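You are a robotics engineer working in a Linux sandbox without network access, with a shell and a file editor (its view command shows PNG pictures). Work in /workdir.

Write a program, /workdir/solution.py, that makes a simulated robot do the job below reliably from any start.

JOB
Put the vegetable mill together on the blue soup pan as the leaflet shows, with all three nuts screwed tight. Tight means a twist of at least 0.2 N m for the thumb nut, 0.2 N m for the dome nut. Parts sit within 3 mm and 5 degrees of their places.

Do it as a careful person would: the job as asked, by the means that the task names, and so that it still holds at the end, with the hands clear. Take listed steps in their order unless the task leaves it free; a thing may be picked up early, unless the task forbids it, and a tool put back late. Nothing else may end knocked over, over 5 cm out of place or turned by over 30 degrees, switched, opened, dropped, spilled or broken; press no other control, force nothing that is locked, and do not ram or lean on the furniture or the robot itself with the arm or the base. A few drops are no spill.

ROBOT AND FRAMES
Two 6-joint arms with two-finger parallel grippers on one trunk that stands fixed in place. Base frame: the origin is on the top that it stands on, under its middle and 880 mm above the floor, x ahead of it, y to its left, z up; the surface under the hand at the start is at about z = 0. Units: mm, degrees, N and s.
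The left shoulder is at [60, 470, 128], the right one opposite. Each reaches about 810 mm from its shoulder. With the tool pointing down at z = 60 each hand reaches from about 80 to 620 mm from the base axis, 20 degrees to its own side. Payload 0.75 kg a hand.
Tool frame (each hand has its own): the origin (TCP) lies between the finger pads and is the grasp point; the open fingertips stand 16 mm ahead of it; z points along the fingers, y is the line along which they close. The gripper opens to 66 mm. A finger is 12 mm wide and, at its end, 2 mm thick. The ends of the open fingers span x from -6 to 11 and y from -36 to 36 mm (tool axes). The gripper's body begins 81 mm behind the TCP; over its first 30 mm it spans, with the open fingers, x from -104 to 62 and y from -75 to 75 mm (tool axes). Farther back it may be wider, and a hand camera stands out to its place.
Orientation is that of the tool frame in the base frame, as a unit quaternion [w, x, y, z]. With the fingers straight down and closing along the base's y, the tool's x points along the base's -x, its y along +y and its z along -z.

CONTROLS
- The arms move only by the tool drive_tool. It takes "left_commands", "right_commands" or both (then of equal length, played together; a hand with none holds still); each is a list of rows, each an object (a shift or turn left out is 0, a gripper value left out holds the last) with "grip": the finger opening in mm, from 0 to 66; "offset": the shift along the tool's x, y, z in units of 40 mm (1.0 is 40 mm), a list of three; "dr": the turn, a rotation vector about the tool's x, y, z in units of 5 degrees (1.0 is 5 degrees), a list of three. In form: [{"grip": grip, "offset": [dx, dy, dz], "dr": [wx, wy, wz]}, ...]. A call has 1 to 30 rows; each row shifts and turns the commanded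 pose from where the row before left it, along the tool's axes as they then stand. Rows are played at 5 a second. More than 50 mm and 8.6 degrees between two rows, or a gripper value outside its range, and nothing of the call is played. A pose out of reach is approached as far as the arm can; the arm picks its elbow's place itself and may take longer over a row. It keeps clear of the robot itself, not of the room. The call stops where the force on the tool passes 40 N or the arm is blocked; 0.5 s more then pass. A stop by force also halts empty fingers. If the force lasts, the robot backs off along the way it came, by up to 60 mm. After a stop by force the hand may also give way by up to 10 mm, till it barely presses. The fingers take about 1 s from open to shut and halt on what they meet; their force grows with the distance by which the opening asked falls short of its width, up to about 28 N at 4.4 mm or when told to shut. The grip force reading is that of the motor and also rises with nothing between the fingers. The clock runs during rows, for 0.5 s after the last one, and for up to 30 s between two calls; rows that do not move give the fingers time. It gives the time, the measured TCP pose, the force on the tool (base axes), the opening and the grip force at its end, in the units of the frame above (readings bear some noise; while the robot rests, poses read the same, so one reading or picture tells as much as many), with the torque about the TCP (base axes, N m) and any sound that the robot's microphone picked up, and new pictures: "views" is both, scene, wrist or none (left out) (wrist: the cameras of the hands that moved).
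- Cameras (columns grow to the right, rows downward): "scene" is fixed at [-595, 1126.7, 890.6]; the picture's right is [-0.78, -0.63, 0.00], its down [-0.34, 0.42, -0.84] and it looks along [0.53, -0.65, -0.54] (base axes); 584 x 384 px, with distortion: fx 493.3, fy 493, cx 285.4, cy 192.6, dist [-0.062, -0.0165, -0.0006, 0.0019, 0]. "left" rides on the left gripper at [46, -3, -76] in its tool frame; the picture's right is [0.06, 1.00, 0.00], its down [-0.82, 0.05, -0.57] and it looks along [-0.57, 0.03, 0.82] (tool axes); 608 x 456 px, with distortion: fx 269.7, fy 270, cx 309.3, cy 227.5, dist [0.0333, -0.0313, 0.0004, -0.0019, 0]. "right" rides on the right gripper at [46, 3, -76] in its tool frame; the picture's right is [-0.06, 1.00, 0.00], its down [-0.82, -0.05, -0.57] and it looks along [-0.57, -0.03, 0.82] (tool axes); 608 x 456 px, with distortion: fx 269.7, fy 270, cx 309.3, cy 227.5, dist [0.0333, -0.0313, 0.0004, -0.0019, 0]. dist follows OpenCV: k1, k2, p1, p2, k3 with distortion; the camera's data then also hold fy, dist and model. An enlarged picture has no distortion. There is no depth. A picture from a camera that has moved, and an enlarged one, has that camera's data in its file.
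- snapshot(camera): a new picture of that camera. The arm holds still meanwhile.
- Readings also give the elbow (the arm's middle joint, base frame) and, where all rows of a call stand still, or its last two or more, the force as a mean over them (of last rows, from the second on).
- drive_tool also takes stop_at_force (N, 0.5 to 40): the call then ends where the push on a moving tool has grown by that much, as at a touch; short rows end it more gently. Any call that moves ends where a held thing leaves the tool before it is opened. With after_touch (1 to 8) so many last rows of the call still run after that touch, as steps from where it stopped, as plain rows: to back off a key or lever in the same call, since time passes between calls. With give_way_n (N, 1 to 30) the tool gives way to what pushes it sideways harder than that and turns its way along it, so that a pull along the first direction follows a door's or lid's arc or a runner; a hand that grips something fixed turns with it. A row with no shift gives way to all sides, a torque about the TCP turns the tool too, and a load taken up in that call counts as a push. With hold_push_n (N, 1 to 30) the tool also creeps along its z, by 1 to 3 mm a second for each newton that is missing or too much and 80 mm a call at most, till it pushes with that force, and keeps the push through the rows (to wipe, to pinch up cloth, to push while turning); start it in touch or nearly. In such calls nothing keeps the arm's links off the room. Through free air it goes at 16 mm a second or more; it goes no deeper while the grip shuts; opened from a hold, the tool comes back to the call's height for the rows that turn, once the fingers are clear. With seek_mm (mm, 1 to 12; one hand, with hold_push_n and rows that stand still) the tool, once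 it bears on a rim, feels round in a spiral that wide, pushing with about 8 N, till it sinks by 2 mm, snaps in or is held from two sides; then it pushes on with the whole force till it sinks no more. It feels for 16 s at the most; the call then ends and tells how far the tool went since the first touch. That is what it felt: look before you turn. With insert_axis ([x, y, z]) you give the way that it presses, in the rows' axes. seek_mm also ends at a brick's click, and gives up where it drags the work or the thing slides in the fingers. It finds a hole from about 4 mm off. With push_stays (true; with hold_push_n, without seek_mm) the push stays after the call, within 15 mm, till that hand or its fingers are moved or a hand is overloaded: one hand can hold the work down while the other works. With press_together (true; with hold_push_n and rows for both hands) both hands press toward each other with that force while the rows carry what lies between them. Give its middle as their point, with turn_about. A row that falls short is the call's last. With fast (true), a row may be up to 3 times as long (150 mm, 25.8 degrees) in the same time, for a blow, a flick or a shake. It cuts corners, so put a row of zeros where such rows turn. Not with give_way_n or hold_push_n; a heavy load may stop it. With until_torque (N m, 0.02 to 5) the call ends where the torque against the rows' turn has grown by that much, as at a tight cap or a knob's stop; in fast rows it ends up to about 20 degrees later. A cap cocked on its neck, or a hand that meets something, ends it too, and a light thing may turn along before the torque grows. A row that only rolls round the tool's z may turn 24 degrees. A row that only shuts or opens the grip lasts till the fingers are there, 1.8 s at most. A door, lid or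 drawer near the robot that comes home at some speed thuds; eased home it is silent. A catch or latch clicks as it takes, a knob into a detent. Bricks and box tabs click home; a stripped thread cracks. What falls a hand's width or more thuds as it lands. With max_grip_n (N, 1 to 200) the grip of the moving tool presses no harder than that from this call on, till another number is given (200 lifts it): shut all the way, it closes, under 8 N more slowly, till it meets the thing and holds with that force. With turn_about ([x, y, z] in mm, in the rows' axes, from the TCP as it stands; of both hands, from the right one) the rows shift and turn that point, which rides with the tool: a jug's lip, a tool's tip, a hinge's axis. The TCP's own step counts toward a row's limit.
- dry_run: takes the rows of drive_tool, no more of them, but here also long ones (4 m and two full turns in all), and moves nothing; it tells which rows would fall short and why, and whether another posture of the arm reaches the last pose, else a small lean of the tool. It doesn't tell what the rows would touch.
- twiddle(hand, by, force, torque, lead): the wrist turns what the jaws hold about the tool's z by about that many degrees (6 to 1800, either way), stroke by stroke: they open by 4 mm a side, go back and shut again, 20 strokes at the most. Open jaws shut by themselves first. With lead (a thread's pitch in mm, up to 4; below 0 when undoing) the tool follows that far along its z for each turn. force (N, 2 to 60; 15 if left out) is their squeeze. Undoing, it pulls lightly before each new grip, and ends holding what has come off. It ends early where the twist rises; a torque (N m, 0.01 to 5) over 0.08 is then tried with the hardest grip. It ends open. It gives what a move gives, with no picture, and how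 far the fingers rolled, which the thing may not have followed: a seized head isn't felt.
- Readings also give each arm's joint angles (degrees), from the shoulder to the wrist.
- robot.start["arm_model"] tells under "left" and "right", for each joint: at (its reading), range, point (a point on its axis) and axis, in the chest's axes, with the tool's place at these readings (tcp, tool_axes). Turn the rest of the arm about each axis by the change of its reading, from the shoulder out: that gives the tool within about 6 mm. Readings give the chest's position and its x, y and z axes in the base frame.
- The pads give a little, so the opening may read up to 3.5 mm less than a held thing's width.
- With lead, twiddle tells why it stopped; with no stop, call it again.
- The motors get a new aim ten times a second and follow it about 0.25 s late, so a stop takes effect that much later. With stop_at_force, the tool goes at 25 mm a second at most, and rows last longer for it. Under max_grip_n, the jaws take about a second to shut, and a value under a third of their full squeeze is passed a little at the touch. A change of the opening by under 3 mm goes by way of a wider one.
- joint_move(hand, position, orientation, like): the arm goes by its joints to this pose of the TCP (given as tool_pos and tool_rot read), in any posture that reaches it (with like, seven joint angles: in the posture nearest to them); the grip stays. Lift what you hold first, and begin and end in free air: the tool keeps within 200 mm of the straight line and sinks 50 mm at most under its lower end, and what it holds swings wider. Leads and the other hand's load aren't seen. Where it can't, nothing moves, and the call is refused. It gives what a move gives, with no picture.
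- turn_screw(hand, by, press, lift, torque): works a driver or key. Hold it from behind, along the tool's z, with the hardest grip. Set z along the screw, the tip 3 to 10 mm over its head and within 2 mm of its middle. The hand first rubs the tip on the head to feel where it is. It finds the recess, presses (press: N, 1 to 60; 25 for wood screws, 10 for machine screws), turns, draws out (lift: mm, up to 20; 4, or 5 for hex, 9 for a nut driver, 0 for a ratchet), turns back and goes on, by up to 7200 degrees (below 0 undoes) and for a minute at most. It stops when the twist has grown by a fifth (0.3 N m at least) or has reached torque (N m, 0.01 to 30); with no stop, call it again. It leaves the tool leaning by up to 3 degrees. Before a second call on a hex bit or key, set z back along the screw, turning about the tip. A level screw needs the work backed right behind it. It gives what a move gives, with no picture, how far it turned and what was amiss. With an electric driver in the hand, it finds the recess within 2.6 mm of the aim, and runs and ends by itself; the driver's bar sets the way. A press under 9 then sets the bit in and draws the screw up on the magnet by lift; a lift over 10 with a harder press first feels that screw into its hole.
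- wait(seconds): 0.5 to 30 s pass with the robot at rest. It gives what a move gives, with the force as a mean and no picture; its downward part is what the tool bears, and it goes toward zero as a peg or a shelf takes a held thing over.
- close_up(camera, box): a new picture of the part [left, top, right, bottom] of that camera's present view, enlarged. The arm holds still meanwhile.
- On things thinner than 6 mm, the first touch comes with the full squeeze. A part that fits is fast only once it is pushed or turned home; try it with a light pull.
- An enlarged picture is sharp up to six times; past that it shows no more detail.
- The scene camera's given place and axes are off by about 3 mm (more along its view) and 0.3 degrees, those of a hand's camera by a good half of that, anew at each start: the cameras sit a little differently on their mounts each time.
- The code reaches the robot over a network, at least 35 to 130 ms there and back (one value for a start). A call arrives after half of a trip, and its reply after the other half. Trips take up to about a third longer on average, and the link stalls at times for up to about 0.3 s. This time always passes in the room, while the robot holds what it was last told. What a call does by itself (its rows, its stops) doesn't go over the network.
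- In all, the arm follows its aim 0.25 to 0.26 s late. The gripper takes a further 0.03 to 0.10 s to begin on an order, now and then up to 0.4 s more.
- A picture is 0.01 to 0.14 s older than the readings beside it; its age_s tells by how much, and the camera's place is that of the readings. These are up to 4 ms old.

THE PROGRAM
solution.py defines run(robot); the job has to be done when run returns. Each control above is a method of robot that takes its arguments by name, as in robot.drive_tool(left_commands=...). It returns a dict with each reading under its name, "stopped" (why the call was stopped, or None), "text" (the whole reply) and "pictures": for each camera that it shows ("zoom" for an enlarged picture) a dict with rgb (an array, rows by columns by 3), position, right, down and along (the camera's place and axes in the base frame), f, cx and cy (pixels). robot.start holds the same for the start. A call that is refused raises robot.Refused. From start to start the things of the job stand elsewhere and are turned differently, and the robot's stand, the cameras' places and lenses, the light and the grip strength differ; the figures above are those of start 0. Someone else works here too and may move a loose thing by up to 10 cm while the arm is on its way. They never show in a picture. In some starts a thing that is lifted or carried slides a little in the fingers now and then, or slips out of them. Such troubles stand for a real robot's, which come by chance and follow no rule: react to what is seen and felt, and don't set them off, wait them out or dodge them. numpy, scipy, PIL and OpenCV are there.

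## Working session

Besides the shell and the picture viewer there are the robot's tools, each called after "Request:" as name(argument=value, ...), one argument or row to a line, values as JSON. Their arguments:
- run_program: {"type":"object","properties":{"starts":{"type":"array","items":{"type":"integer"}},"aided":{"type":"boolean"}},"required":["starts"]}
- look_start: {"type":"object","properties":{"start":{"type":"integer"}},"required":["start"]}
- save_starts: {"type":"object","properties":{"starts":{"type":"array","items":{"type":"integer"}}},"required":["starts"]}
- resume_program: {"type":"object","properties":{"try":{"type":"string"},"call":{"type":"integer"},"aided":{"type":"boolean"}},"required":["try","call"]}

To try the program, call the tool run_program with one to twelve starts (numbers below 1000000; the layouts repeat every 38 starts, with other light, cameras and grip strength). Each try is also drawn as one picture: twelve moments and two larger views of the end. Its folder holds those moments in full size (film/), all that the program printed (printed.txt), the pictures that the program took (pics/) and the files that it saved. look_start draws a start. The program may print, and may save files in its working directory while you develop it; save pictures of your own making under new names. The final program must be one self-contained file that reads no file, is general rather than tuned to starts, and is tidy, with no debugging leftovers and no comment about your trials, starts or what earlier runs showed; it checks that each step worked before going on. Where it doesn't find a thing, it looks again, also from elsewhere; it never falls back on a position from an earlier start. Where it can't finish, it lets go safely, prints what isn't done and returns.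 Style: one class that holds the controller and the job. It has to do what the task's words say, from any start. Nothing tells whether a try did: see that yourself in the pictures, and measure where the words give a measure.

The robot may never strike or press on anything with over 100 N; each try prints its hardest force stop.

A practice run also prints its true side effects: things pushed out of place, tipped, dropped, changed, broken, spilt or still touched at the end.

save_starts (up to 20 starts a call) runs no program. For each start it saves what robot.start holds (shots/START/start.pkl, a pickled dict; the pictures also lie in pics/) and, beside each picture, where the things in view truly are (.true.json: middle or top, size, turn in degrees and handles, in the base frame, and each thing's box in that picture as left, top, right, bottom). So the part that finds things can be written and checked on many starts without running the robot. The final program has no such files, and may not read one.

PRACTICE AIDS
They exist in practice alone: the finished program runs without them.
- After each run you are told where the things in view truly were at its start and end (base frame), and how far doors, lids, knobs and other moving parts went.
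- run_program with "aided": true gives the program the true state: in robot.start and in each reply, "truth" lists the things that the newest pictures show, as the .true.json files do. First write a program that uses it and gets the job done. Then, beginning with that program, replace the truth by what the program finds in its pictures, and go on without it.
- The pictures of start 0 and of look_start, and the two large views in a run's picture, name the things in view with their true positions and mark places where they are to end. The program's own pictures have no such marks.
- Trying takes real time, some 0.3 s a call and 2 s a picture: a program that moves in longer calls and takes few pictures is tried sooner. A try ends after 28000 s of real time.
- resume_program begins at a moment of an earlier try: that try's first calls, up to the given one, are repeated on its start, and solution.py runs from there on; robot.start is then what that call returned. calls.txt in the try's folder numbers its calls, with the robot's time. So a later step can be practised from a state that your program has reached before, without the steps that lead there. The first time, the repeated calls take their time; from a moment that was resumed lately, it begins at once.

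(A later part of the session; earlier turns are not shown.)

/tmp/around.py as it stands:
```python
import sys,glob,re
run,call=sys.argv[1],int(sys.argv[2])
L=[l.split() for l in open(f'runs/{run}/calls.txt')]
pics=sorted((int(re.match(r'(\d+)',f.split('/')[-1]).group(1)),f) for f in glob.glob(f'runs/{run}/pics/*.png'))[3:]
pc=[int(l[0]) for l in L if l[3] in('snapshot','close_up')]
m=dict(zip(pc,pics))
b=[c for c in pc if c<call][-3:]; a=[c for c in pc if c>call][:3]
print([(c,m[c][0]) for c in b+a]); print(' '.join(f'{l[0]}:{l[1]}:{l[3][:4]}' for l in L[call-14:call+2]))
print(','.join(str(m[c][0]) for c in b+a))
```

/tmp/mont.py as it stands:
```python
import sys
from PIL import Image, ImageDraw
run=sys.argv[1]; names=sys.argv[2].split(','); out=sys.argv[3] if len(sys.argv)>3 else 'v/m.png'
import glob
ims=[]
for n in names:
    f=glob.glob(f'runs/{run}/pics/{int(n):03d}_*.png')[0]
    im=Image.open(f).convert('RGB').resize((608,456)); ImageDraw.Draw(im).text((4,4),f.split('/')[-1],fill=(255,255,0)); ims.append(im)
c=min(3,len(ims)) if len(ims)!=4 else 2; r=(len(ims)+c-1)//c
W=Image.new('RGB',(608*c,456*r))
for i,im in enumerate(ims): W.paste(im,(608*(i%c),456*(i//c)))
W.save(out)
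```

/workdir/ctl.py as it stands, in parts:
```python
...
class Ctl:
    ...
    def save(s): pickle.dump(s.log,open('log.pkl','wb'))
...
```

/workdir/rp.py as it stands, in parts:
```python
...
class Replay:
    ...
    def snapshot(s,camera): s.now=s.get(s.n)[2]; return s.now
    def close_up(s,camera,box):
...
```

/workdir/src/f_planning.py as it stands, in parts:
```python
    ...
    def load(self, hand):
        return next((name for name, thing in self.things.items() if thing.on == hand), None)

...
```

```bash
cd /workdir && n=$(grep -n "left the tool" runs/048_start87/out.txt | head -1 | cut -d: -f1); sed -n "$((n-22)),$((n+8))p" runs/048_start87/out.txt | cut -c1-200; for c in 670 698; do python3 /tmp/around.py 053_start199 $c; done
```

```text
562   settle 1 (0.9 0.3 -1.1 0.1 0.3 0.1)
568   SINK (1.2 -1.5 5.5 -0.1 0.0 0.1) 9.1/3 6.7/2 5.6/5 5.5/10 5.5/14
569   look 569 r *cran:77
569      cmp crank est-true (5.5 -1.6 -0.3) yaw 0 tilt 0.4/0 true (115 -61 0) 60.0
573   look 573 r dome:77 *cran:78 boar:53
573      cmp crank est-true (5.2 -1.7 -0.2) yaw -0 tilt 0.3/0 true (115 -61 0) 60.0
573   way crank 0.6 left (17 0 19) lean 0 (363 220 158)
573   way crank inf None
574   route r (180 -400 326) z [56, 56, 324, 324] q (33 -38 104 -2 115 29) 0.0s
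575   route l (129 -47 69) z [329, 329, 93, 66] q (-83 37 66 1 78 38) 0.1s
577   look 577 l *cran:81 boar:62
577      cmp crank est-true (5.3 -1.8 -0.4) yaw 0 tilt 0.2/0 true (115 -61 0) 60.0
579   look 579 l *cran:76 boar:64
579      cmp crank est-true (5.3 -1.7 -0.6) yaw 0 tilt 0.3/0 true (115 -61 0) 60.0
581   look 581 l *cran:76
581      cmp crank est-true (5.3 -1.7 -0.6) yaw 0 tilt 0.3/0 true (115 -61 0) 60.0
585   settle 3 (-0.2 -0.1 -1.1 -0.1 0.0 -0.1)
586   closed crank 19.8
588   look 588 l boar:54 *cran:59
588      cmp crank est-true (12.0 8.1 45.6) yaw -3 tilt 21.1/0 true (115 -64 0) 62.0
588   INHAND crank (11.6 -2.4 1.5 2.5 -20.8 0.1)
588   route l (357 210 224) z [61, 188, 225, 225] q (-52 8 83 21 94 -94) 0.0s
589   TEXT left joints allow a turn about the tool's z of: [130.0, -210.0] | stopped in row 1 (left hand): the held thing left the tool; the commanded pose is now the measured one
589 TROUBLE stopped in row 1 (left hand): the held thing left the tool; the commanded pose is now the measured one @ ['fit_crank', 'install', 'place', 'travel', 'follow', 'command', 'command', 'drive'
590 STEP fit_crank try 1 clock 781 cpu 66
591   route l (136 263 282) z [58, 58, 282, 282] q (-72 -24 104 2 103 39) 0.0s
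594   look 593 l *bowl:94 *padd:85 dome:73 boar:74 leaf:92 bar:88
594   look 594 l *bowl:107 *padd:79
594      cmp bowl est-true (4.9 -0.2 0.3) yaw 1 tilt 0.3/0 true (359 220 73) 87.0
594      cmp paddle est-true (4.9 -0.3 -0.7) yaw 0 tilt 0.7/0 true (358 219 81) -137.0
595   route l (156 277 309) z [283, 283, 310, 310] q (-79 -20 96 17 114 60) 0.0s
[(639, 692), (647, 700), (667, 720), (673, 727), (674, 728), (677, 731)]
657:861.8:driv 658:863.0:driv 659:864.2:driv 660:865.4:driv 661:866.6:driv 662:867.8:driv 663:869.0:driv 664:870.2:driv 665:871.0:driv 666:872.2:driv 667:872.3:snap 668:873.6:driv 669:875.0:driv 670:875.8:join 671:877.4:driv 672:879.3:driv
692,700,720,727,728,731
[(686, 740), (694, 748), (696, 750), (702, 756), (703, 757), (706, 761)]
685:897.6:driv 686:897.7:snap 687:898.6:driv 688:899.4:driv 689:900.2:driv 690:901.0:driv 691:901.9:driv 692:903.2:driv 693:905.1:driv 694:905.2:snap 695:910.2:driv 696:910.3:snap 697:911.4:driv 698:912.2:join 699:913.4:driv 700:917.2:driv
740,748,750,756,757,761
```

```bash
cd /workdir && python3 /tmp/mont.py 053_start199 740,748,750,756,757,761 v/m.png && python3 -c "
from PIL import Image
Image.open('v/m.png').resize((1520,760)).save('v/m.png')"
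```

```text
(no output)
```

View /workdir/v/m.png

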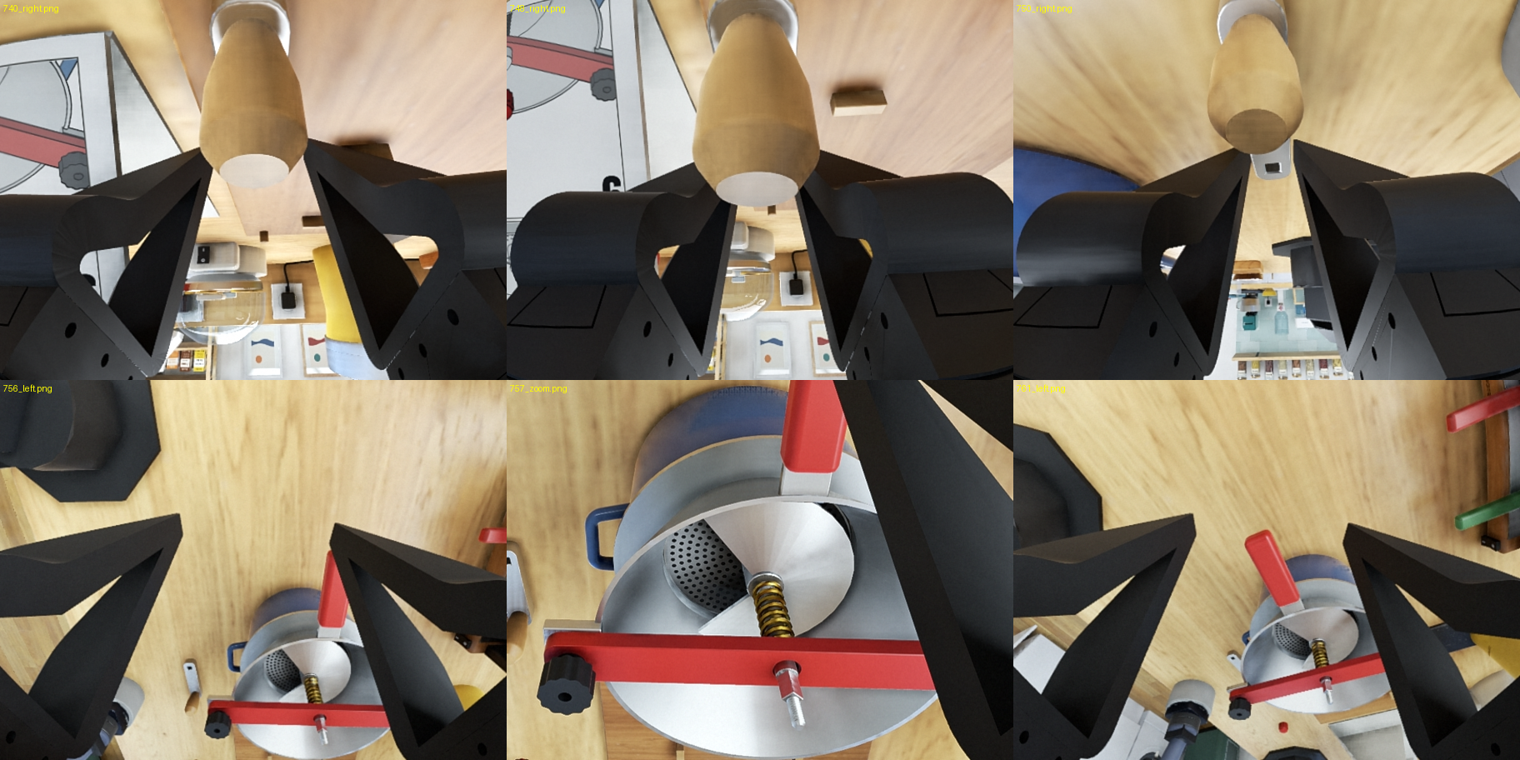

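```bash
cd /workdir && cat sm.sh; for r in runs/050_* runs/049_*; do echo "== $r"; n=$(grep -n "STEP centre_bowl" $r/out.txt | head -1 | cut -d: -f1); [ -n "$n" ] && tail -n +$n $r/out.txt | grep -E "STEP|SEAT|seat|FINAL|END|closed|TRUE|off" | cut -c1-190 | tail -12; done 2>&1 | head -120
```

```text
#!/bin/bash
for r in /workdir/runs/$1*; do echo "== $(basename $r)"; awk '$2=="STEP"{printf "%s%s:%s%s ",(NR>1&&t?"\n":""),$1,substr($3,1,7),($4=="try"?"":"-"$4); t=0} $2=="TROUBLE"{sub(/ @ \[/," @"); gsub(/[\x27,\]]/,""); printf "\n   %s",substr($0,1,175); t=1} $2=="END"{print "\n"$0} /Traceback|Error/{print}' $r/out.txt; done
== runs/050_start153
1076 STEP centre_bowl try 0 clock 1385 cpu 126
1100   closed bar 25.0
1125 STEP leave try 0 clock 1448 cpu 134
1128 END clock 1457 cpu 134 
== runs/050_start155
== runs/050_start157
786 STEP centre_bowl try 0 clock 992 cpu 78
808   closed bar 24.8
844   closed bar 24.8
862 STEP leave try 0 clock 1090 cpu 89
864 END clock 1096 cpu 89 
== runs/050_start162
921 STEP centre_bowl try 0 clock 1174 cpu 100
947   closed bar 24.8
970 STEP leave try 0 clock 1245 cpu 109
972 END clock 1251 cpu 109 
== runs/050_start165
868 STEP centre_bowl try 0 clock 1205 cpu 89
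894   closed bar 24.9
919 STEP leave try 0 clock 1276 cpu 96
921 END clock 1281 cpu 96 
== runs/050_start166
882 STEP centre_bowl try 0 clock 1186 cpu 86
906   closed bar 25.1
924 STEP leave try 0 clock 1247 cpu 93
926 END clock 1252 cpu 93 
== runs/050_start169
1013 STEP centre_bowl try 0 clock 1343 cpu 107
1039   closed bar 25.1
1064 STEP leave try 0 clock 1411 cpu 114
1066 END clock 1417 cpu 114 
== runs/050_start171
843 STEP centre_bowl try 0 clock 1109 cpu 89
869   closed bar 24.8
903   closed bar 24.8
924 STEP leave try 0 clock 1217 cpu 101
926 END clock 1223 cpu 101 
== runs/050_start172
863 STEP centre_bowl try 0 clock 1079 cpu 83
886   closed bar 25.2
907 STEP leave try 0 clock 1139 cpu 90
909 END clock 1144 cpu 90 
== runs/050_start175
959 STEP centre_bowl try 0 clock 1246 cpu 89
985   closed bar 25.1
1008 STEP leave try 0 clock 1306 cpu 96
1010 END clock 1311 cpu 96 
== runs/050_start177
843 STEP centre_bowl try 0 clock 1146 cpu 97
867   closed bar 25.0
890 STEP leave try 0 clock 1209 cpu 105
892 END clock 1216 cpu 105 
== runs/050_start180
== runs/049_start114
917 STEP centre_bowl try 0 clock 1201 cpu 98
942   closed bar 25.0
962 STEP leave try 0 clock 1253 cpu 105
964 END clock 1259 cpu 105 
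== runs/049_start116
985 STEP centre_bowl try 0 clock 1206 cpu 96
1009   closed bar 25.0
1030 STEP leave try 0 clock 1267 cpu 103
1032 END clock 1274 cpu 103 
== runs/049_start120
860 STEP centre_bowl try 0 clock 1135 cpu 86
883   closed bar 25.2
903 STEP leave try 0 clock 1190 cpu 93
905 END clock 1194 cpu 93 
== runs/049_start121
1038 STEP centre_bowl try 0 clock 1362 cpu 116
1066   closed bar 24.8
1090 STEP leave try 0 clock 1427 cpu 123
1092 END clock 1432 cpu 123 
== runs/049_start123
954 STEP centre_bowl try 0 clock 1276 cpu 107
979   closed bar 24.9
1000 STEP leave try 0 clock 1336 cpu 114
1002 END clock 1341 cpu 114 
== runs/049_start126
1107 STEP centre_bowl try 0 clock 1490 cpu 124
1133   closed bar 25.0
1156 STEP leave try 0 clock 1564 cpu 131
1158 END clock 1568 cpu 131 
== runs/049_start127
== runs/049_start130
870 STEP centre_bowl try 0 clock 1182 cpu 99
901   closed bar 24.8
920 STEP leave try 0 clock 1251 cpu 106
922 END clock 1257 cpu 106 
== runs/049_start135
881 STEP centre_bowl try 0 clock 1225 cpu 102
905   closed bar 25.0
929 STEP leave try 0 clock 1299 cpu 110
931 END clock 1304 cpu 110 
== runs/049_start141
== runs/049_start142
== runs/049_start151
```

```bash
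cd /workdir && cat harness.py | head -150
```

```text
import os,pickle,sys,time,traceback
from PIL import Image
NAMES={'vegetable mill leaflet':'leaflet','enamel soup pan':'pan','sieve disc':'disc','cross bar':'bar','mill parts board':'board','mill bowl':'bowl','mill paddle':'paddle','thumb nut':'nut','dome nut':'dome','mill spring':'spring','mill crank':'crank'}
def truth_pose(x):
    R=rz(rad(x['yaw'])); p=np.array([*x['centre'][:2],x['foot_top_z'][0]]); n=NAMES[x['name']]
    p=p+R@{'bowl':[0,43.5,0],'crank':[-33.3,0,0],'leaflet':[0,-96,0]}.get(n,[0,0,0])
    return frame(p,R@rz(np.pi/2) if n=='board' else R)
def F(v,d=1): return '('+' '.join(f'{x:.{d}f}' for x in np.ravel(v))+')'
def G6(g): return F(np.r_[g[:3],deg(g[3:])])
class Stop(Exception): pass
class Dev(Mill):
    def __init__(s,robot):
        s.n=0; s.base=0; s.first=0; s.truth=[]; s.out=open('out.txt','w'); os.makedirs('o',exist_ok=True); os.makedirs('ck',exist_ok=True); os.makedirs('r',exist_ok=True); s.t0=time.process_time(); s.bad=[]; s.clock=0
        if OPT.get('ck'):
            s.__dict__.update(pickle.load(open('/workdir/'+OPT['ck'],'rb'))); s.robot=robot
            for a in s.arms.values(): a.view.rgb=a.view.smooth=None; a.__dict__.setdefault('post',None)
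            s.take_readings(robot.start)
        else: Mill.__init__(s,robot)
    def say(s,*a): print(s.n,*a,file=s.out,flush=True)
    def mark(s,folder='ck'):
        d={k:v for k,v in s.__dict__.items() if k not in('robot','out','t0','bad','views')}
        d['arms']={h:SimpleNamespace(**{**vars(a),'view':SimpleNamespace(**{**vars(a.view),'rgb':None,'smooth':None,'fields':{},'colours':None})}) for h,a in s.arms.items()}
        pickle.dump(d,open(f'{folder}/{s.n}.pkl','wb'))
    def steps(s): return Mill.steps(s)[s.first:OPT.get('last',99)]
    def attempt(s,action,*args):
        names=[x[1:] for x in Mill.steps(s)]
        if (action,*args) in names: s.first=names.index((action,*args))
        elif OPT.get('stay'): return
        def logged(*a):
            s.mark(); s.say('STEP',action.__name__,*a,'try',s.setbacks,'clock',round(s.clock),'cpu',round(time.process_time()-s.t0))
            try: action(*a)
            except RuntimeError as e:
                s.say('TROUBLE',e,'@',[f.name for f in traceback.extract_tb(e.__traceback__)][1:]); s.bad.append(str(e))
                if len(s.bad)>OPT.get('bad',99): raise Stop
                raise
        return Mill.attempt(s,logged,*args)
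    def call(s,control,**k):
        try: r=Mill.call(s,control,**k)
        except RuntimeError as e: s.say('REFUSED',control,e.__cause__); raise
        s.n+=1; s.clock=r.get('clock',s.clock)
        if r.get('pictures'): pickle.dump((control,k,{c:{**p,'rgb':cv2.imencode('.png',p['rgb'],[cv2.IMWRITE_PNG_COMPRESSION,1])[1]} for c,p in r['pictures'].items()},r.get('truth')),open(f'r/p{s.n}.pkl','wb'))
        if 'truth' in r and r.get('pictures'): s.truth=r['truth']
        s.newest=r.get('truth')
        extra=[l for l in r.get('text','').split('\n') if l and not l.startswith(('left_','right_','chest','clock')) and 'picture' not in l]
        if control in('drive_tool','joint_move') and (r.get('stopped') or any(w in l for l in extra for w in('sound','hear','reach','crack','thud'))): s.say('  TEXT',' | '.join(extra)[:260])
        for h in SHOULDER:
            if h+'_contact_force' in r: s.__dict__['f_'+h]=np.array(r[h+'_contact_force'])
        return r
    def picture(s,hand,at=None,times=3):
        v=Mill.picture(s,hand,at,times); v.n=s.n; s.views=getattr(s,'views',[])+[v]; return v
    def flush(s,tag,names=()):
        for v in s.__dict__.pop('views',[]):
            im=np.clip(v.rgb,0,255).astype('u1').copy()
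            for m in s.things:
                if m in s.covered() and m not in names: continue
                P=inv(s.eye(v.hand))@s.pose(m); X=s.outline(v,m)(P)
                for u in pixels(v,carry(P,X[:,:3])).round().astype(int): im[u[1],u[0]]=(0,255,0) if v.fits.get(m,0)>=FITS else (255,0,255)
            Image.fromarray(im).save(f'o/{v.n:04}.jpg',quality=92,subsampling=0)
            s.say(' ',tag,v.n,v.hand[0],' '.join(f"{'*'*(m in names)}{m.replace(' ','')[:4]}:{q*100:.0f}" for m,q in v.fits.items()))
        for m in names:
            if m in s.things: s.cmp(m)
    def true(s,m):
        T=[(norm(truth_pose(x)[:3,3]-s.pose(m)[:3,3]),truth_pose(x),x) for x in s.truth if NAMES.get(x['name'])==m.rstrip(' 12')]
        return min(T,key=lambda t:t[0])[1:] if T else (None,None)
    def cmp(s,m):
        O,x=s.true(m)
        if O is not None:
            E=s.pose(m); s.say('     cmp',m,'est-true',F(E[:3,3]-O[:3,3]),'yaw %.0f'%wrapped(yaw_of(E)-yaw_of(O),180)*(len(LOOKS[m].yaws)>1),'tilt %.1f/%s'%(deg(np.arccos(min(1,E[2,2]))),x['tilt']),'true',F(O[:3,3],0),x['yaw'])
    def look(s,hand,*names,closely=None):
        s.job=('look',(hand,*names),dict(closely=closely)); s.mark('r'); r=Mill.look(s,hand,*names,closely=closely); s.flush('look',names); return r
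    def survey(s,hand,*old):
        s.job=('survey',(hand,),{}); s.mark('r'); had=set(s.things); Mill.survey(s,hand); s.flush('survey',[m for m in s.things if m not in had])
    def command(s,hand,path,**k):
        a=s.arms[hand]; rec=[hand,s.n,inverse(hand,a.command),a.joints.copy(),a.lag.copy(),np.array(path),s.load(hand),s.clock]
        Mill.command(s,hand,path,**k); pickle.dump(rec+[a.joints.copy(),a.felt_lag.copy(),s.clock],open('cmd.pkl','ab'))
    def keep_post(s,hand):
        a=s.arms[hand]
        if a.post is not None: o=s.off(hand,a.post); Mill.keep_post(s,hand); s.say('  post',o,s.off(hand,a.post))
    def route(s,hand,goal):
        t=time.process_time(); p=Mill.route(s,hand,goal); s.say('  route',hand[0],F(goal[:3,3],0),'z',[int(forward(hand,q)[2,3]) for q in p],'q',F(deg(p[-1]),0),'%.1fs'%(time.process_time()-t)); return p
    def best_way(s,name,*a,**k):
        b=Mill.best_way(s,name,*a,**k); s.say('  way',name,'%.1f'%b[0],b[1],*([F(b[2][:3,3],0),'lean %.0f'%deg(np.arccos(min(1,-b[2][2,2]))),F(b[3][:3,3],0)] if b[1] else [])); return b
    def off(s,hand,T):
        A=s.tool(hand); return G6(np.r_[A[:3,3]-T[:3,3],Rotation.from_matrix(A[:3,:3]@T[:3,:3].T).as_rotvec()])
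    def settle(s,hand,tool,within=.7):
        n=s.n; Mill.settle(s,hand,tool,within); s.say('  settle',s.n-n,s.off(hand,tool))
    def close_on(s,hand,name,*w):
        try: Mill.close_on(s,hand,name,*w)
        finally: s.say('  closed',name,s.arms[hand].opening)
    def pick(s,hand,name,grasp):
        t=Mill.pick(s,hand,name,grasp); s.say('  INHAND',name,G6(gap(inv(grasp)@t,s.pose_in(hand,name)))); return t
    def sink(s,hand,goal):
        s.trace=[]; Mill.sink(s,hand,goal); s.say('  SINK',s.off(hand,goal),' '.join('%.1f/%.0f'%(z-goal[2,3],f) for z,f in s.trace[-9:])); s.trace=None
    def glide(s,hand,tool,*a,**k):
        Mill.glide(s,hand,tool,*a,**k)
        if getattr(s,'trace',None) is not None: s.trace.append((s.tool(hand)[2,3],s.__dict__['f_'+hand][2]))
    def seated(s,name):
        r=Mill.seated(s,name); g=s.off_seat(name)[1]
        if norm(g[:3])<60: s.say('  seated',name,r,G6(g))
        return r
    def roll(s,hand,angle,*a,**k):
        r=Mill.roll(s,hand,angle,*a,**k)
        if angle>-20: s.say('  roll %.0f'%angle,'stop'*r,'q %.0f'%deg(s.arms[hand].joints[5]),s.nut_truth(hand),'twist %.2f'%s.arms[hand].twist)
        return r
    def nut_truth(s,hand):
        L=getattr(s,'newest',None) or []; T={NAMES.get(x['name']):x for x in L}; at=s.tool(hand)[:3,3]
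        N=[x for x in L if 'nut' in x['name'] and norm(x['centre'][:2]-at[:2])<15]; base='paddle' if N and 'dome' in N[0]['name'] else 'bowl'
        tail='Fz%.0f op%.1f'%(s.__dict__['f_'+hand][2],s.arms[hand].opening)
        if not N or base not in T: return '- '+tail
        return 'rel%d/z%d/y%d%s '%(wrapped(N[0]['yaw']-T[base]['yaw']),N[0]['foot_top_z'][0],T[base]['yaw'],'/o%d'%wrapped(T['crank']['yaw']-T[base]['yaw'],90) if base=='paddle' and 'crank' in T else '')+tail
    def slide(s,name,goal,*a):
        s.say('  SLIDE',name,G6(gap(goal,s.pose_in(s.things[name].on,name)))); Mill.slide(s,name,goal,*a); s.say('  SLID',name,G6(gap(goal,s.pose_in(s.things[name].on,name))))
def run(robot):
    m=Dev(robot)
    try: exec(open('/workdir/'+OPT['xp']).read(),{**globals(),'m':m}) if OPT.get('xp') else m.work()
    except Stop: pass
    except Exception: m.say(traceback.format_exc()); print(traceback.format_exc()[-400:])
    m.say('END clock',round(m.clock),'cpu',round(time.process_time()-m.t0),*[f'\n   {n} {G6(m.off_seat(n)[1])}' for n in m.done if n in m.things])
```

```bash
cd /workdir && cat > /tmp/ends.py <<'E'
import glob,pickle,re,sys,numpy as np
for r in sorted(glob.glob('runs/049_*')+glob.glob('runs/050_*')):
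    t=open(r+'/out.txt').read()
    if 'STEP centre_bowl' not in t: continue
    T={}
    for f in sorted(glob.glob(r+'/r/p*.pkl'),key=lambda f:int(re.findall(r'p(\d+)\.pkl',f)[0]))[-6:]:
        for x in pickle.load(open(f,'rb'))[3] or []: T[x['name']]=x
    p=np.array(T['enamel soup pan']['centre'][:2]); b=T['mill bowl']; y=np.radians(b['yaw'])
    c=np.array(b['centre'][:2])+43.5*np.array([-np.sin(y),np.cos(y)])
    o=lambda n: (np.array(T[n]['centre'][:2])-p).round(1).tolist() if n in T else None
    est=re.findall(r'\n   bowl (\(.*\))',t)
    sl=re.findall(r'SLID(E?) bowl \((\S+) (\S+) \S+ \S+ \S+ (\S+)\)',t[t.index('STEP centre_bowl'):])
    print(r[5:],'bowl',(c-p).round(1),'disc',o('sieve disc'),'bar',o('cross bar'),'dome',o('dome nut'),'dy',(b['yaw']-T['enamel soup pan']['yaw']+90)%180-90,'est',est[0].split()[:2],[f'{e}{np.hypot(float(a),float(b)):.1f}' for e,a,b,_ in sl])
E
python3 /tmp/ends.py
```

```text
049_start114 bowl [0.5 1. ] disc [1.0, 2.0] bar [1.0, 1.0] dome [0.0, 2.0] dy 0.0 est ['(1.4', '-0.1'] ['E1.6', '0.9']
049_start116 bowl [-0.5  0.5] disc [-1.0, 1.0] bar [-1.0, 1.0] dome [0.0, -1.0] dy 0.0 est ['(-0.4', '-0.2'] ['E1.1', '0.5']
049_start120 bowl [-1.5 -0.5] disc [-1.0, 1.0] bar [-1.0, 0.0] dome [-1.0, -1.0] dy -1.0 est ['(-0.6', '-0.3'] ['E1.8', '0.7']
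049_start121 bowl [0.5 1. ] disc [0.0, 1.0] bar [0.0, 1.0] dome [0.0, 2.0] dy 0.0 est ['(0.3', '0.1'] ['E1.9', '0.5']
049_start123 bowl [1.  0.6] disc [2.0, -1.0] bar [1.0, -1.0] dome [0.0, -1.0] dy 0.0 est ['(-0.7', '-0.1'] ['E0.6', '0.8']
049_start126 bowl [-0.4 -0.3] disc [-1.0, 0.0] bar [-1.0, 0.0] dome [-1.0, 0.0] dy 0.0 est ['(0.3', '0.5'] ['E2.2', '0.9']
049_start130 bowl [-0.3  1.3] disc [0.0, 2.0] bar [0.0, 1.0] dome [-1.0, 0.0] dy 0.0 est ['(0.1', '-0.5'] ['E1.9', '0.9']
049_start135 bowl [ 1.  -0.4] disc [1.0, 0.0] bar [1.0, -1.0] dome [0.0, -1.0] dy 0.0 est ['(-0.5', '1.4'] ['E1.8', '1.2']
050_start153 bowl [ 0.7 -0.8] disc [0.0, -2.0] bar [0.0, -1.0] dome [0.0, 0.0] dy 0.0 est ['(0.0', '-0.1'] ['E2.2', '0.5']
050_start157 bowl [-0.5 -0.5] disc [0.0, 0.0] bar [-1.0, -1.0] dome [-2.0, -1.0] dy 0.0 est ['(0.6', '1.2'] ['E0.4', '1.5', 'E1.7', '0.6']
050_start162 bowl [-0.5  2. ] disc [0.0, 1.0] bar [0.0, 1.0] dome [-1.0, 2.0] dy 0.0 est ['(1.5', '0.3'] ['E2.1', '0.5']
050_start165 bowl [ 0.5 -1.5] disc [1.0, -2.0] bar [1.0, -2.0] dome [0.0, 0.0] dy 1.0 est ['(-0.4', '-0.4'] ['E2.3', '0.8']
050_start166 bowl [-0.5  0.5] disc [-2.0, -1.0] bar [-1.0, 0.0] dome [-2.0, -1.0] dy 0.0 est ['(-0.2', '-0.2'] ['E1.7', '0.6']
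050_start169 bowl [-0.6 -0.7] disc [-1.0, 0.0] bar [0.0, 0.0] dome [-1.0, -1.0] dy 0.0 est ['(0.5', '0.2'] ['E2.1', '0.9']
050_start171 bowl [0.5 1. ] disc [2.0, 1.0] bar [1.0, 1.0] dome [2.0, 0.0] dy 0.0 est ['(-0.7', '0.2'] ['E2.1', '0.8', 'E1.7', '0.7']
050_start172 bowl [1.3 0.6] disc [1.0, 2.0] bar [1.0, 1.0] dome [1.0, 1.0] dy 0.0 est ['(-0.5', '-0.3'] ['E1.9', '0.1']
050_start175 bowl [-0.5  0.2] disc [0.0, 0.0] bar [-1.0, 0.0] dome [-1.0, 2.0] dy 1.0 est ['(0.4', '-0.0'] ['E1.7', '0.3']
050_start177 bowl [-0.7  0.8] disc [0.0, 1.0] bar [0.0, 0.0] dome [-2.0, -1.0] dy 1.0 est ['(1.0', '-0.0'] ['E1.9', '0.8']
```

```bash
cd /workdir && cat > solution.py <<'E'
def run(robot):
    s = robot.start
    print(s['text'][:900])
    r = robot.snapshot(camera='left')
    robot.close_up(camera='left', box=[230, 130, 400, 258])
    r2 = robot.snapshot(camera='scene')
    for x in (r.get('truth') or []) + (r2.get('truth') or []):
        if any(k in x['name'] for k in ('nut', 'bar', 'bowl')):
            print(x['name'], x['centre'], x['yaw'], x.get('tilt'), x.get('foot_top_z'))
E
```

```text
(no output)
```

Request:
resume_program(
  try="053_start214",
  call=406,
  aided=true,
)

```text
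start 214: the program ran to its end; ended at 489 s after 3 calls; force stops 0; side effects: mill nut0 is still touched; picture: runs/054_start214/film.png
truly, at the start (base frame, mm): enamel soup pan middle [360.0, 220.0, 43.0], turned -90.0 degrees; mill bowl middle [335.0, 509.0, 47.0], turned 175.0 degrees; sieve disc middle [288.0, 20.0, 18.0], turned 90.0 degrees; mill paddle middle [432.0, 20.0, 62.0], turned 90.0 degrees; mill spring middle [475.0, -138.0, 29.0], turned 90.0 degrees; cross bar middle [360.0, -83.0, 25.0], turned 0.0 degrees; mill crank middle [134.0, -63.0, 25.0], turned 142.0 degrees; thumb nut middle [317.0, -145.0, 17.0], turned 30.0 degrees; thumb nut middle [369.0, -135.0, 17.0], turned -66.0 degrees; dome nut middle [219.0, 122.0, 10.0], turned 13.0 degrees; mill parts board middle [360.0, -38.0, 13.0], turned -90.0 degrees; vegetable mill leaflet middle [358.0, -400.0, 133.0], turned -87.0 degrees; switch middle [552.0, -232.0, 22.0], turned to -7.0 degrees (shut -7.0, open 7.0); lid middle [669.0, -220.0, 120.0], turned to -0.0 degrees (shut 0.0, open 88.0); reamer middle [670.0, 40.0, 171.0], turned to 0.0 degrees (shut 0.0, open 90.0); switch middle [614.0, 242.0, 20.0], turned to -7.0 degrees (shut -7.0, open 7.0)
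truly, at the end (base frame, mm): enamel soup pan middle [360.0, 220.0, 43.0], turned -90.0 degrees; mill bowl middle [405.0, 218.0, 120.0], turned 89.0 degrees; sieve disc middle [362.0, 218.0, 85.0], turned 112.0 degrees; mill paddle middle [362.0, 217.0, 131.0], turned -136.0 degrees; mill spring middle [362.0, 216.0, 126.0], turned -24.0 degrees; cross bar middle [362.0, 218.0, 151.0], turned 89.0 degrees; mill crank middle [134.0, -63.0, 25.0], turned 142.0 degrees; thumb nut middle [366.0, 324.0, 170.0], turned 128.0 degrees; thumb nut middle [369.0, -135.0, 17.0], turned -66.0 degrees; dome nut middle [219.0, 122.0, 10.0], turned 13.0 degrees; vegetable mill leaflet middle [358.0, -400.0, 133.0], turned -87.0 degrees; switch middle [614.0, 242.0, 20.0], turned to -7.0 degrees (shut -7.0, open 7.0); raclette pan middle [644.0, 314.0, 47.0], turned -90.0 degrees; raclette pan middle [644.0, 426.0, 47.0], turned -90.0 degrees; raclette grill middle [690.0, 370.0, 59.0], turned -90.0 degrees; sandwich press switch middle [539.0, 650.0, 28.0], turned to -7.0 degrees (shut -7.0, open 7.0)
truly, parts that move: switch turns from -7 (shut) to 7 (open) degrees: -7 at the start, -7 to -7 on the way, -7 at the end; lid turns from 0 (shut) to 88 (open) degrees: -0 at the start, -0 to -0 on the way, -0 at the end; reamer turns from 0 (shut) to 90 (open) degrees: 0 at the start, 0 to 0 on the way, 0 at the end; switch turns from -7 (shut) to 7 (open) degrees: -7 at the start, -7 to -7 on the way, -7 at the end; switch turns from -7 (shut) to 7 (open) degrees: -7 at the start, -7 to -7 on the way, -7 at the end; arm turns from 80 (shut) to 0 (open) degrees: 79.9 at the start, 79.9 to 79.9 on the way, 79.9 at the end; fourth upper bench drawer from the left slides from 0 (shut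) to 405 (open) mm: 0 at the start, 0 to 0 on the way, 0 at the end; sandwich press switch turns from -7 (shut) to 7 (open) degrees: -7 at the start, -7 to -7 on the way, -7 at the end
clock: 488.8
left_tool_pos: [365.5, 332.8, 195.4]
left_tool_rot: [-0.183, 0.688, 0.693, 0.113]
left_contact_force: [1.0, -0.5, 5.6]
left_torque: [0.15, 0.04, 0.02]
left_opening: 16.8
left_grasp_force: 0.1
left_joint angles: [34.0, 6.9, 0.0, 91.2, -16.9, 100.3, -56.0]
left_elbow: [139.1, 417.0, 418.8]
right_tool_pos: [163.4, -401.7, 322.5]
right_tool_rot: [0.015, -0.014, 1.0, 0.02]
right_contact_force: [1.1, -0.7, -0.7]
right_torque: [-0.01, 0.03, 0.01]
right_opening: 45.8
right_grasp_force: 0.1
right_joint angles: [31.7, -41.8, 0.0, 106.0, 1.2, 113.2, 30.5]
right_elbow: [-72.0, -552.1, 390.9]
left joints allow a turn about the tool's z of: [110.0, -230.0]
chest position: [0.1, 0.0, 128.1]
chest axes: [[1.0, 0.0, 0.0], [0.0, 1.0, 0.0], [0.0, 0.0, 1.0]]
mill bowl [405.0, 220.0, 120.0] 89.0 0 [73.0, 167.0]
cross bar [362.0, 221.0, 151.0] 89.0 0 [147.0, 155.0]
thumb nut [367.0, 328.0, 170.0] -176.0 28 [156.0, 185.0]
thumb nut [369.0, -135.0, 17.0] -66.0 0 [9.0, 25.0]
dome nut [219.0, 122.0, 10.0] 13.0 0 [0.0, 20.0]
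mill bowl [405.0, 218.0, 120.0] 89.0 0 [73.0, 167.0]
cross bar [362.0, 218.0, 151.0] 89.0 0 [147.0, 155.0]
thumb nut [366.0, 324.0, 170.0] 128.0 30 [155.0, 186.0]
thumb nut [369.0, -135.0, 17.0] -66.0 0 [9.0, 25.0]
dome nut [219.0, 122.0, 10.0] 13.0 0 [0.0, 20.0]
```

```bash
cd /workdir && cp sol_053.py solution.py; ls runs | tail -2; ls runs/054*/pics | tail -8; cat runs/054*/printed.txt | tail -30
```

```text
053_start223
054_start214
449_left.json
449_left.png
450_zoom.json
450_zoom.png
451_scene.json
451_scene.png
clock: 488.8
left_tool_pos: [365.5, 332.8, 195.4]
left_tool_rot: [-0.183, 0.688, 0.693, 0.113]
left_contact_force: [1.0, -0.5, 5.6]
left_torque: [0.15, 0.04, 0.02]
left_opening: 16.8
left_grasp_force: 0.1
left_joint angles: [34.0, 6.9, 0.0, 91.2, -16.9, 100.3, -56.0]
left_elbow: [139.1, 417.0, 418.8]
right_tool_pos: [163.4, -401.7, 322.5]
right_tool_rot: [0.015, -0.014, 1.0, 0.02]
right_contact_force: [1.1, -0.7, -0.7]
right_torque: [-0.01, 0.03, 0.01]
right_opening: 45.8
right_grasp_force: 0.1
right_joint angles: [31.7, -41.8, 0.0, 106.0, 1.2, 113.2, 30.5]
right_elbow: [-72.0, -552.1, 390.9]
left joints allow a turn about the tool's z of: [110.0, -230.0]
chest position: [0.1, 0.0, 128.1]
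chest axes: [[1.0, 0.0, 0.0], [0.0, 1.0, 0.0], [0.0, 0.0, 1.0]]
mill bowl [405.0, 220.0, 120.0] 89.0 0 [73.0, 167.0]
cross bar [362.0, 221.0, 151.0] 89.0 0 [147.0, 155.0]
thumb nut [367.0, 328.0, 170.0] -176.0 28 [156.0, 185.0]
thumb nut [369.0, -135.0, 17.0] -66.0 0 [9.0, 25.0]
dome nut [219.0, 122.0, 10.0] 13.0 0 [0.0, 20.0]
mill bowl [405.0, 218.0, 120.0] 89.0 0 [73.0, 167.0]
cross bar [362.0, 218.0, 151.0] 89.0 0 [147.0, 155.0]
thumb nut [366.0, 324.0, 170.0] 128.0 30 [155.0, 186.0]
thumb nut [369.0, -135.0, 17.0] -66.0 0 [9.0, 25.0]
dome nut [219.0, 122.0, 10.0] 13.0 0 [0.0, 20.0]
```

```bash
cd /workdir && python3 /tmp/mont.py 054_start214 442,449,450 v/m.png 2>/dev/null || python3 /tmp/mont.py 054_start214 449,450 v/m.png; grep -h -B3 -A6 "SINK" runs/050_*/out.txt | grep -E "SINK" | head -0; for r in runs/050_* runs/049_*; do awk -v r=$(basename $r) '$2=="STEP"{st=$3" "$4" "$5} $2=="way"&&$5~/left|right/{ln=$0} $2=="INHAND"{ih=$0} $2=="SINK"&&st~/fasten/{ if (ih!="") {sub(/.*lean /,"",ln); print r, st, "lean", substr(ln,1,2), substr($0,index($0,"SINK")); ih=""} } $2=="TROUBLE"&&st~/fasten/{print "      ",substr($0,1,60)}' $r/out.txt; done | cut -c1-170
```

```text
050_start153 fasten nut 1 lean 30 SINK (0.2 -0.3 -0.9 -0.0 0.1 -0.2) 5.9/3 3.4/6 -0.9/3 -0.8/1
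       423 TROUBLE the nut 1 does not go down @ ['fasten', 'screw']
050_start153 fasten nut 2 lean 0  SINK (-0.7 -1.3 15.8 0.1 -0.2 0.3) 6.6/2 4.7/3 8.1/-4
       536 TROUBLE the nut 2 does not go home @ ['fasten', 'install
       555 TROUBLE the nut 2 does not go home @ ['fasten', 'install
       570 TROUBLE the nut 2 does not go home @ ['fasten', 'install
050_start153 fasten nut 2 lean 0  SINK (1.1 -0.3 -2.3 0.1 0.0 -0.1) 3.3/3 3.0/6 2.8/5 2.7/-1 0.3/4 -2.3/4
050_start153 fasten dome try lean 0  SINK (1.3 3.1 6.0 0.3 0.1 -0.1) 10.2/3 8.3/3 6.2/2 5.8/10 5.7/8
050_start153 fasten dome try lean 0  SINK (0.2 0.3 -0.4 -0.2 -0.0 -0.2) 4.7/3 3.8/8 -0.0/2 -0.5/5
050_start157 fasten nut 1 lean 30 SINK (0.6 -0.9 0.0 -0.1 0.1 0.2) 4.6/4 4.4/6 -0.2/6 0.0/4
050_start157 fasten nut 2 lean 30 SINK (-0.4 -0.4 -1.9 0.0 -0.0 -0.0) 4.1/4 2.1/5 -1.3/3 -1.9/2
050_start157 fasten dome try lean 15 SINK (-0.2 0.1 -0.6 -0.2 -0.1 -0.1) 3.8/4 1.4/4 -0.5/5 -0.6/5
050_start162 fasten nut 1 lean 16 SINK (-0.3 1.1 -1.6 0.1 -0.1 -0.1) 4.6/9 0.8/4 -1.3/3 -1.6/10
050_start162 fasten nut 2 lean 16 SINK (0.9 -0.1 -1.0 -0.1 -0.4 -0.7) 5.4/2 3.7/3 0.4/4 -1.0/4
050_start162 fasten dome try lean 15 SINK (0.2 0.2 -1.8 -0.0 -0.0 -0.0) 5.2/4 0.2/3 -0.7/3 -1.8/6
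050_start165 fasten nut 1 lean 15 SINK (0.6 -0.1 -1.2 0.1 0.2 -0.0) 5.5/1 3.4/2 1.1/4 -1.2/6
050_start165 fasten nut 2 lean 15 SINK (-0.1 -0.4 -0.6 -0.0 -0.1 0.6) 2.2/3 0.4/4 -0.6/10
050_start165 fasten dome try lean 15 SINK (0.4 0.3 -1.2 0.0 0.0 0.1) 5.5/2 3.2/4 0.5/3 -1.2/5
050_start166 fasten nut 1 lean 0  SINK (0.6 -0.3 -1.6 -0.1 -0.2 -0.1) 3.9/4 2.2/2 -0.3/3 -1.6/2
050_start166 fasten nut 2 lean 0  SINK (-0.3 1.3 4.0 0.0 0.0 -0.1) 11.2/-1 3.8/-1 3.8/10 4.4/-1 4.5/0 4.3/2 4.0/0 4.0/4 4.0/9
050_start166 fasten nut 2 lean 0  SINK (-0.9 0.0 -1.5 0.1 -0.1 0.4) 4.5/1 3.5/4 1.2/5 -1.5/4
050_start166 fasten dome try lean 30 SINK (1.5 0.6 -0.9 0.1 0.1 -0.1) 5.5/1 4.1/2 1.6/4 -0.9/5
050_start169 fasten nut 1 lean 30 SINK (-1.3 -0.2 2.8 0.1 0.4 0.0) 4.3/3 4.3/5 4.2/-2 4.2/1 4.3/-0 3.0/10
       354 TROUBLE the nut 1 does not go home @ ['fasten', 'install
050_start169 fasten nut 2 lean 30 SINK (1.2 3.2 6.6 0.4 -0.1 -0.2) 11.8/0 8.8/2 7.0/8 6.7/16 6.7/10
050_start169 fasten nut 2 lean 30 SINK (-0.2 0.0 -0.8 0.0 0.2 0.0) 7.1/-3 5.1/-4 3.8/4 -0.8/6 -0.8/1
       601 TROUBLE the nut 2 does not go down @ ['fasten', 'screw']
050_start169 fasten dome try lean 30 SINK (-0.4 -1.3 -1.7 -0.3 0.1 -0.1) 4.2/1 0.4/3 -1.7/5
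050_start171 fasten nut 1 lean 0  SINK (-0.6 0.5 0.8 0.3 0.3 0.1) 3.7/2 3.3/7 3.1/8
050_start171 fasten nut 2 lean 0  SINK (-0.2 -0.0 -1.1 0.0 -0.0 -0.1) 3.8/3 1.3/3 0.2/4 -1.1/4
050_start171 fasten dome try lean 15 SINK (-1.0 -0.0 -1.2 0.3 0.3 -0.0) 5.7/2 3.5/4 1.0/3 -1.2/7
050_start172 fasten nut 1 lean 0  SINK (0.4 0.2 -1.8 -0.0 -0.2 0.2) 4.7/3 2.4/2 -0.9/3 -1.8/3
050_start172 fasten nut 2 lean 0  SINK (0.4 0.0 -2.1 -0.1 0.0 0.0) 4.6/2 0.0/3 -2.1/1
       515 TROUBLE the nut 2 is not where it was @ ['fasten', 'scre
050_start172 fasten dome try lean 0  SINK (0.1 -0.7 -1.2 0.1 0.2 0.2) 5.0/3 2.8/3 0.7/3 -1.2/6
050_start175 fasten nut 1 lean 30 SINK (-0.3 -0.1 -1.1 0.2 -0.1 0.1) 5.7/4 -1.1/9 -1.1/9 -1.1/6
050_start175 fasten nut 2 lean 30 SINK (-0.5 1.1 5.6 0.0 -0.1 -0.0) 9.9/1 7.5/2 5.8/9 5.7/12 5.6/18
050_start175 fasten nut 2 lean 30 SINK (0.1 0.4 0.2 0.1 0.2 -0.2) 6.0/1 5.8/1 4.5/3 2.8/4 2.1/4 1.6/3 0.3/3
050_start175 fasten dome try lean 0  SINK (0.6 1.2 5.8 0.3 0.1 -0.0) 9.7/3 7.5/2 6.0/10 5.7/15
050_start175 fasten dome try lean 0  SINK (0.0 1.0 -0.5 0.0 -0.1 -0.2) 2.9/2 -0.3/2 -0.5/7
050_start177 fasten nut 1 lean 0  SINK (0.2 -0.2 -1.8 -0.2 0.1 0.1) 4.3/3 3.4/1 0.6/3 -1.8/8
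050_start177 fasten nut 2 lean 0  SINK (1.0 0.6 -2.4 0.3 0.0 0.1) 4.0/2 2.7/3 0.6/4 -2.4/4
050_start177 fasten dome try lean 0  SINK (0.1 -0.0 -1.5 -0.2 -0.1 -0.2) 5.5/3 2.6/3 2.2/3 -1.5/3
049_start114 fasten nut 1 lean 15 SINK (0.3 1.2 6.9 0.3 0.1 -0.1) 10.7/2 8.0/2 6.9/7 6.9/11 6.9/10
049_start114 fasten nut 1 lean 15 SINK (-0.6 -0.7 -1.0 -0.2 -0.1 0.1) 3.6/3 -0.3/3 -1.0/3
049_start114 fasten nut 2 lean 15 SINK (0.3 -0.4 6.2 0.0 -0.0 0.0) 11.6/3 8.4/2 6.9/2 6.2/5 6.2/10
049_start114 fasten nut 2 lean 15 SINK (-0.6 -0.8 -1.3 0.1 0.0 -0.1) 5.6/3 4.0/4 1.7/5 -0.5/3 -1.3/3
049_start114 fasten dome try lean 30 SINK (0.3 0.5 -1.0 0.1 -0.0 0.0) 5.8/4 3.9/4 1.2/2 -1.0/6
       372 TROUBLE the nut 1 is not where it was @ ['fasten', 'inst
049_start116 fasten nut 1 lean 31 SINK (-0.1 0.2 -0.5 0.1 -0.3 -0.1) 3.6/3 -0.4/6 -0.5/3
049_start116 fasten nut 2 lean 31 SINK (-0.4 0.1 -1.7 0.2 0.1 0.2) 5.8/4 3.5/2 0.1/4 -1.7/5
049_start116 fasten dome try lean 30 SINK (1.4 -1.6 0.2 -0.1 -0.6 0.1) 2.6/4 0.6/6 0.2/12
049_start120 fasten nut 1 lean 0  SINK (0.1 0.2 -1.4 -0.0 -0.2 -0.0) 4.3/2 1.1/4 -1.3/6 -1.4/6
049_start120 fasten nut 2 lean 0  SINK (-0.3 -0.2 -1.2 -0.1 0.0 -0.2) 4.8/3 2.8/4 -0.9/1 -1.2/13
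049_start120 fasten dome try lean 0  SINK (0.2 1.3 -1.0 -0.0 -0.1 0.3) 4.7/3 3.4/3 -0.9/4 -1.0/11
049_start121 fasten nut 1 lean 15 SINK (0.4 -1.4 1.3 -0.3 -0.0 0.0) 3.9/4 1.7/-1 1.4/2
049_start121 fasten nut 2 lean 15 SINK (0.7 0.6 5.3 -0.0 0.1 -0.1) 13.0/2 11.1/0 8.0/2 5.3/6 5.3/6
       494 TROUBLE the nut 2 has moved @ ['fasten', 'install', 'mov
049_start121 fasten nut 2 lean 15 SINK (-0.1 -0.1 -1.4 0.2 0.1 0.2) 5.0/4 3.2/8 0.6/4 -1.4/5
       569 TROUBLE the nut 2 does not go down @ ['fasten', 'screw']
049_start121 fasten dome try lean 30 SINK (1.1 0.0 -0.2 -0.0 0.3 -0.3) 8.2/1 5.2/4 3.1/2 -0.3/6 -0.2/2
       860 TROUBLE the dome does not go down @ ['fasten', 'screw']
049_start123 fasten nut 1 lean 15 SINK (-0.2 0.7 -0.9 -0.4 -0.3 -0.1) 5.7/2 2.8/4 -1.2/0 -0.9/3
049_start123 fasten nut 2 lean 15 SINK (-0.4 0.9 4.8 -0.1 -0.3 0.3) 12.2/3 10.3/1 7.0/3 5.4/6 5.0/9 4.7/6
049_start123 fasten nut 2 lean 15 SINK (-0.6 1.5 3.6 0.2 0.5 0.1) 5.1/1 4.8/4 2.6/3 2.5/0
       506 TROUBLE the nut 2 does not go home @ ['fasten', 'install
049_start123 fasten dome try lean 0  SINK (-0.9 0.1 6.0 0.1 -0.2 0.0) 8.4/1 7.9/3 6.0/10 5.9/9 5.9/12
049_start123 fasten dome try lean 0  SINK (0.1 0.8 -0.4 -0.1 0.0 -0.1) 1.4/4 -0.6/3 -0.8/11
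049_start126 fasten nut 1 lean 30 SINK (-0.8 -0.7 -1.2 -0.1 0.0 0.1) 5.5/2 3.2/5 2.1/3 -1.2/-4
049_start126 fasten nut 2 lean 30 SINK (-0.3 -0.9 -2.3 0.2 0.2 0.1) 4.6/2 3.1/4 2.6/7 -2.3/4
       625 TROUBLE the nut 2 does not go down @ ['fasten', 'screw']
049_start126 fasten dome try lean 30 SINK (-0.2 0.7 5.5 0.2 0.2 -0.5) 9.9/2 8.4/2 5.8/2 5.4/7 5.4/11
049_start126 fasten dome try lean 0  SINK (-0.8 -1.7 6.1 -0.5 0.1 -0.1) 3.0/2 2.2/3 3.2/-2
       858 TROUBLE the dome does not go home @ ['fasten', 'install'
049_start127 fasten nut 1 lean 15 SINK (0.3 0.2 -0.4 -0.0 -0.1 -0.0) 7.8/2 5.5/4 2.3/4 0.0/3 -0.4/0
049_start127 fasten nut 2 lean 15 SINK (0.2 -1.0 -0.7 0.1 -0.3 0.3) 3.8/-4 3.5/2 -0.7/4 -0.7/8
049_start130 fasten nut 1 lean 0  SINK (-0.8 0.2 -0.7 0.1 0.2 0.1) 4.5/2 3.4/6 0.9/3 -0.6/4
       443 TROUBLE the nut 2 is not where it was @ ['fasten', 'inst
049_start130 fasten nut 2 lean 0  SINK (0.4 0.5 6.4 0.3 0.0 -0.0) 13.4/2 13.1/2 11.7/0 7.8/2 6.5/3 6.3/8
049_start130 fasten nut 2 lean 0  SINK (-0.7 0.4 -1.4 0.1 -0.1 -0.1) 3.7/3 0.8/2 -1.4/5 -1.4/12
049_start130 fasten dome try lean 0  SINK (-0.1 -0.6 -1.4 -0.1 -0.0 -0.1) 5.5/3 1.8/3 -1.2/2 -1.4/12
049_start135 fasten nut 1 lean 0  SINK (0.8 0.0 -1.8 0.0 -0.2 -0.1) 4.3/4 1.3/4 -1.4/2 -1.8/6
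049_start135 fasten nut 2 lean 0  SINK (-0.7 0.3 -1.9 -0.1 -0.2 -0.3) 4.9/5 1.5/4 -1.8/3 -1.9/10
049_start135 fasten dome try lean 15 SINK (-0.2 0.9 -1.6 -0.0 -0.0 0.2) 6.3/3 2.8/3 0.7/3 -1.6/9
```

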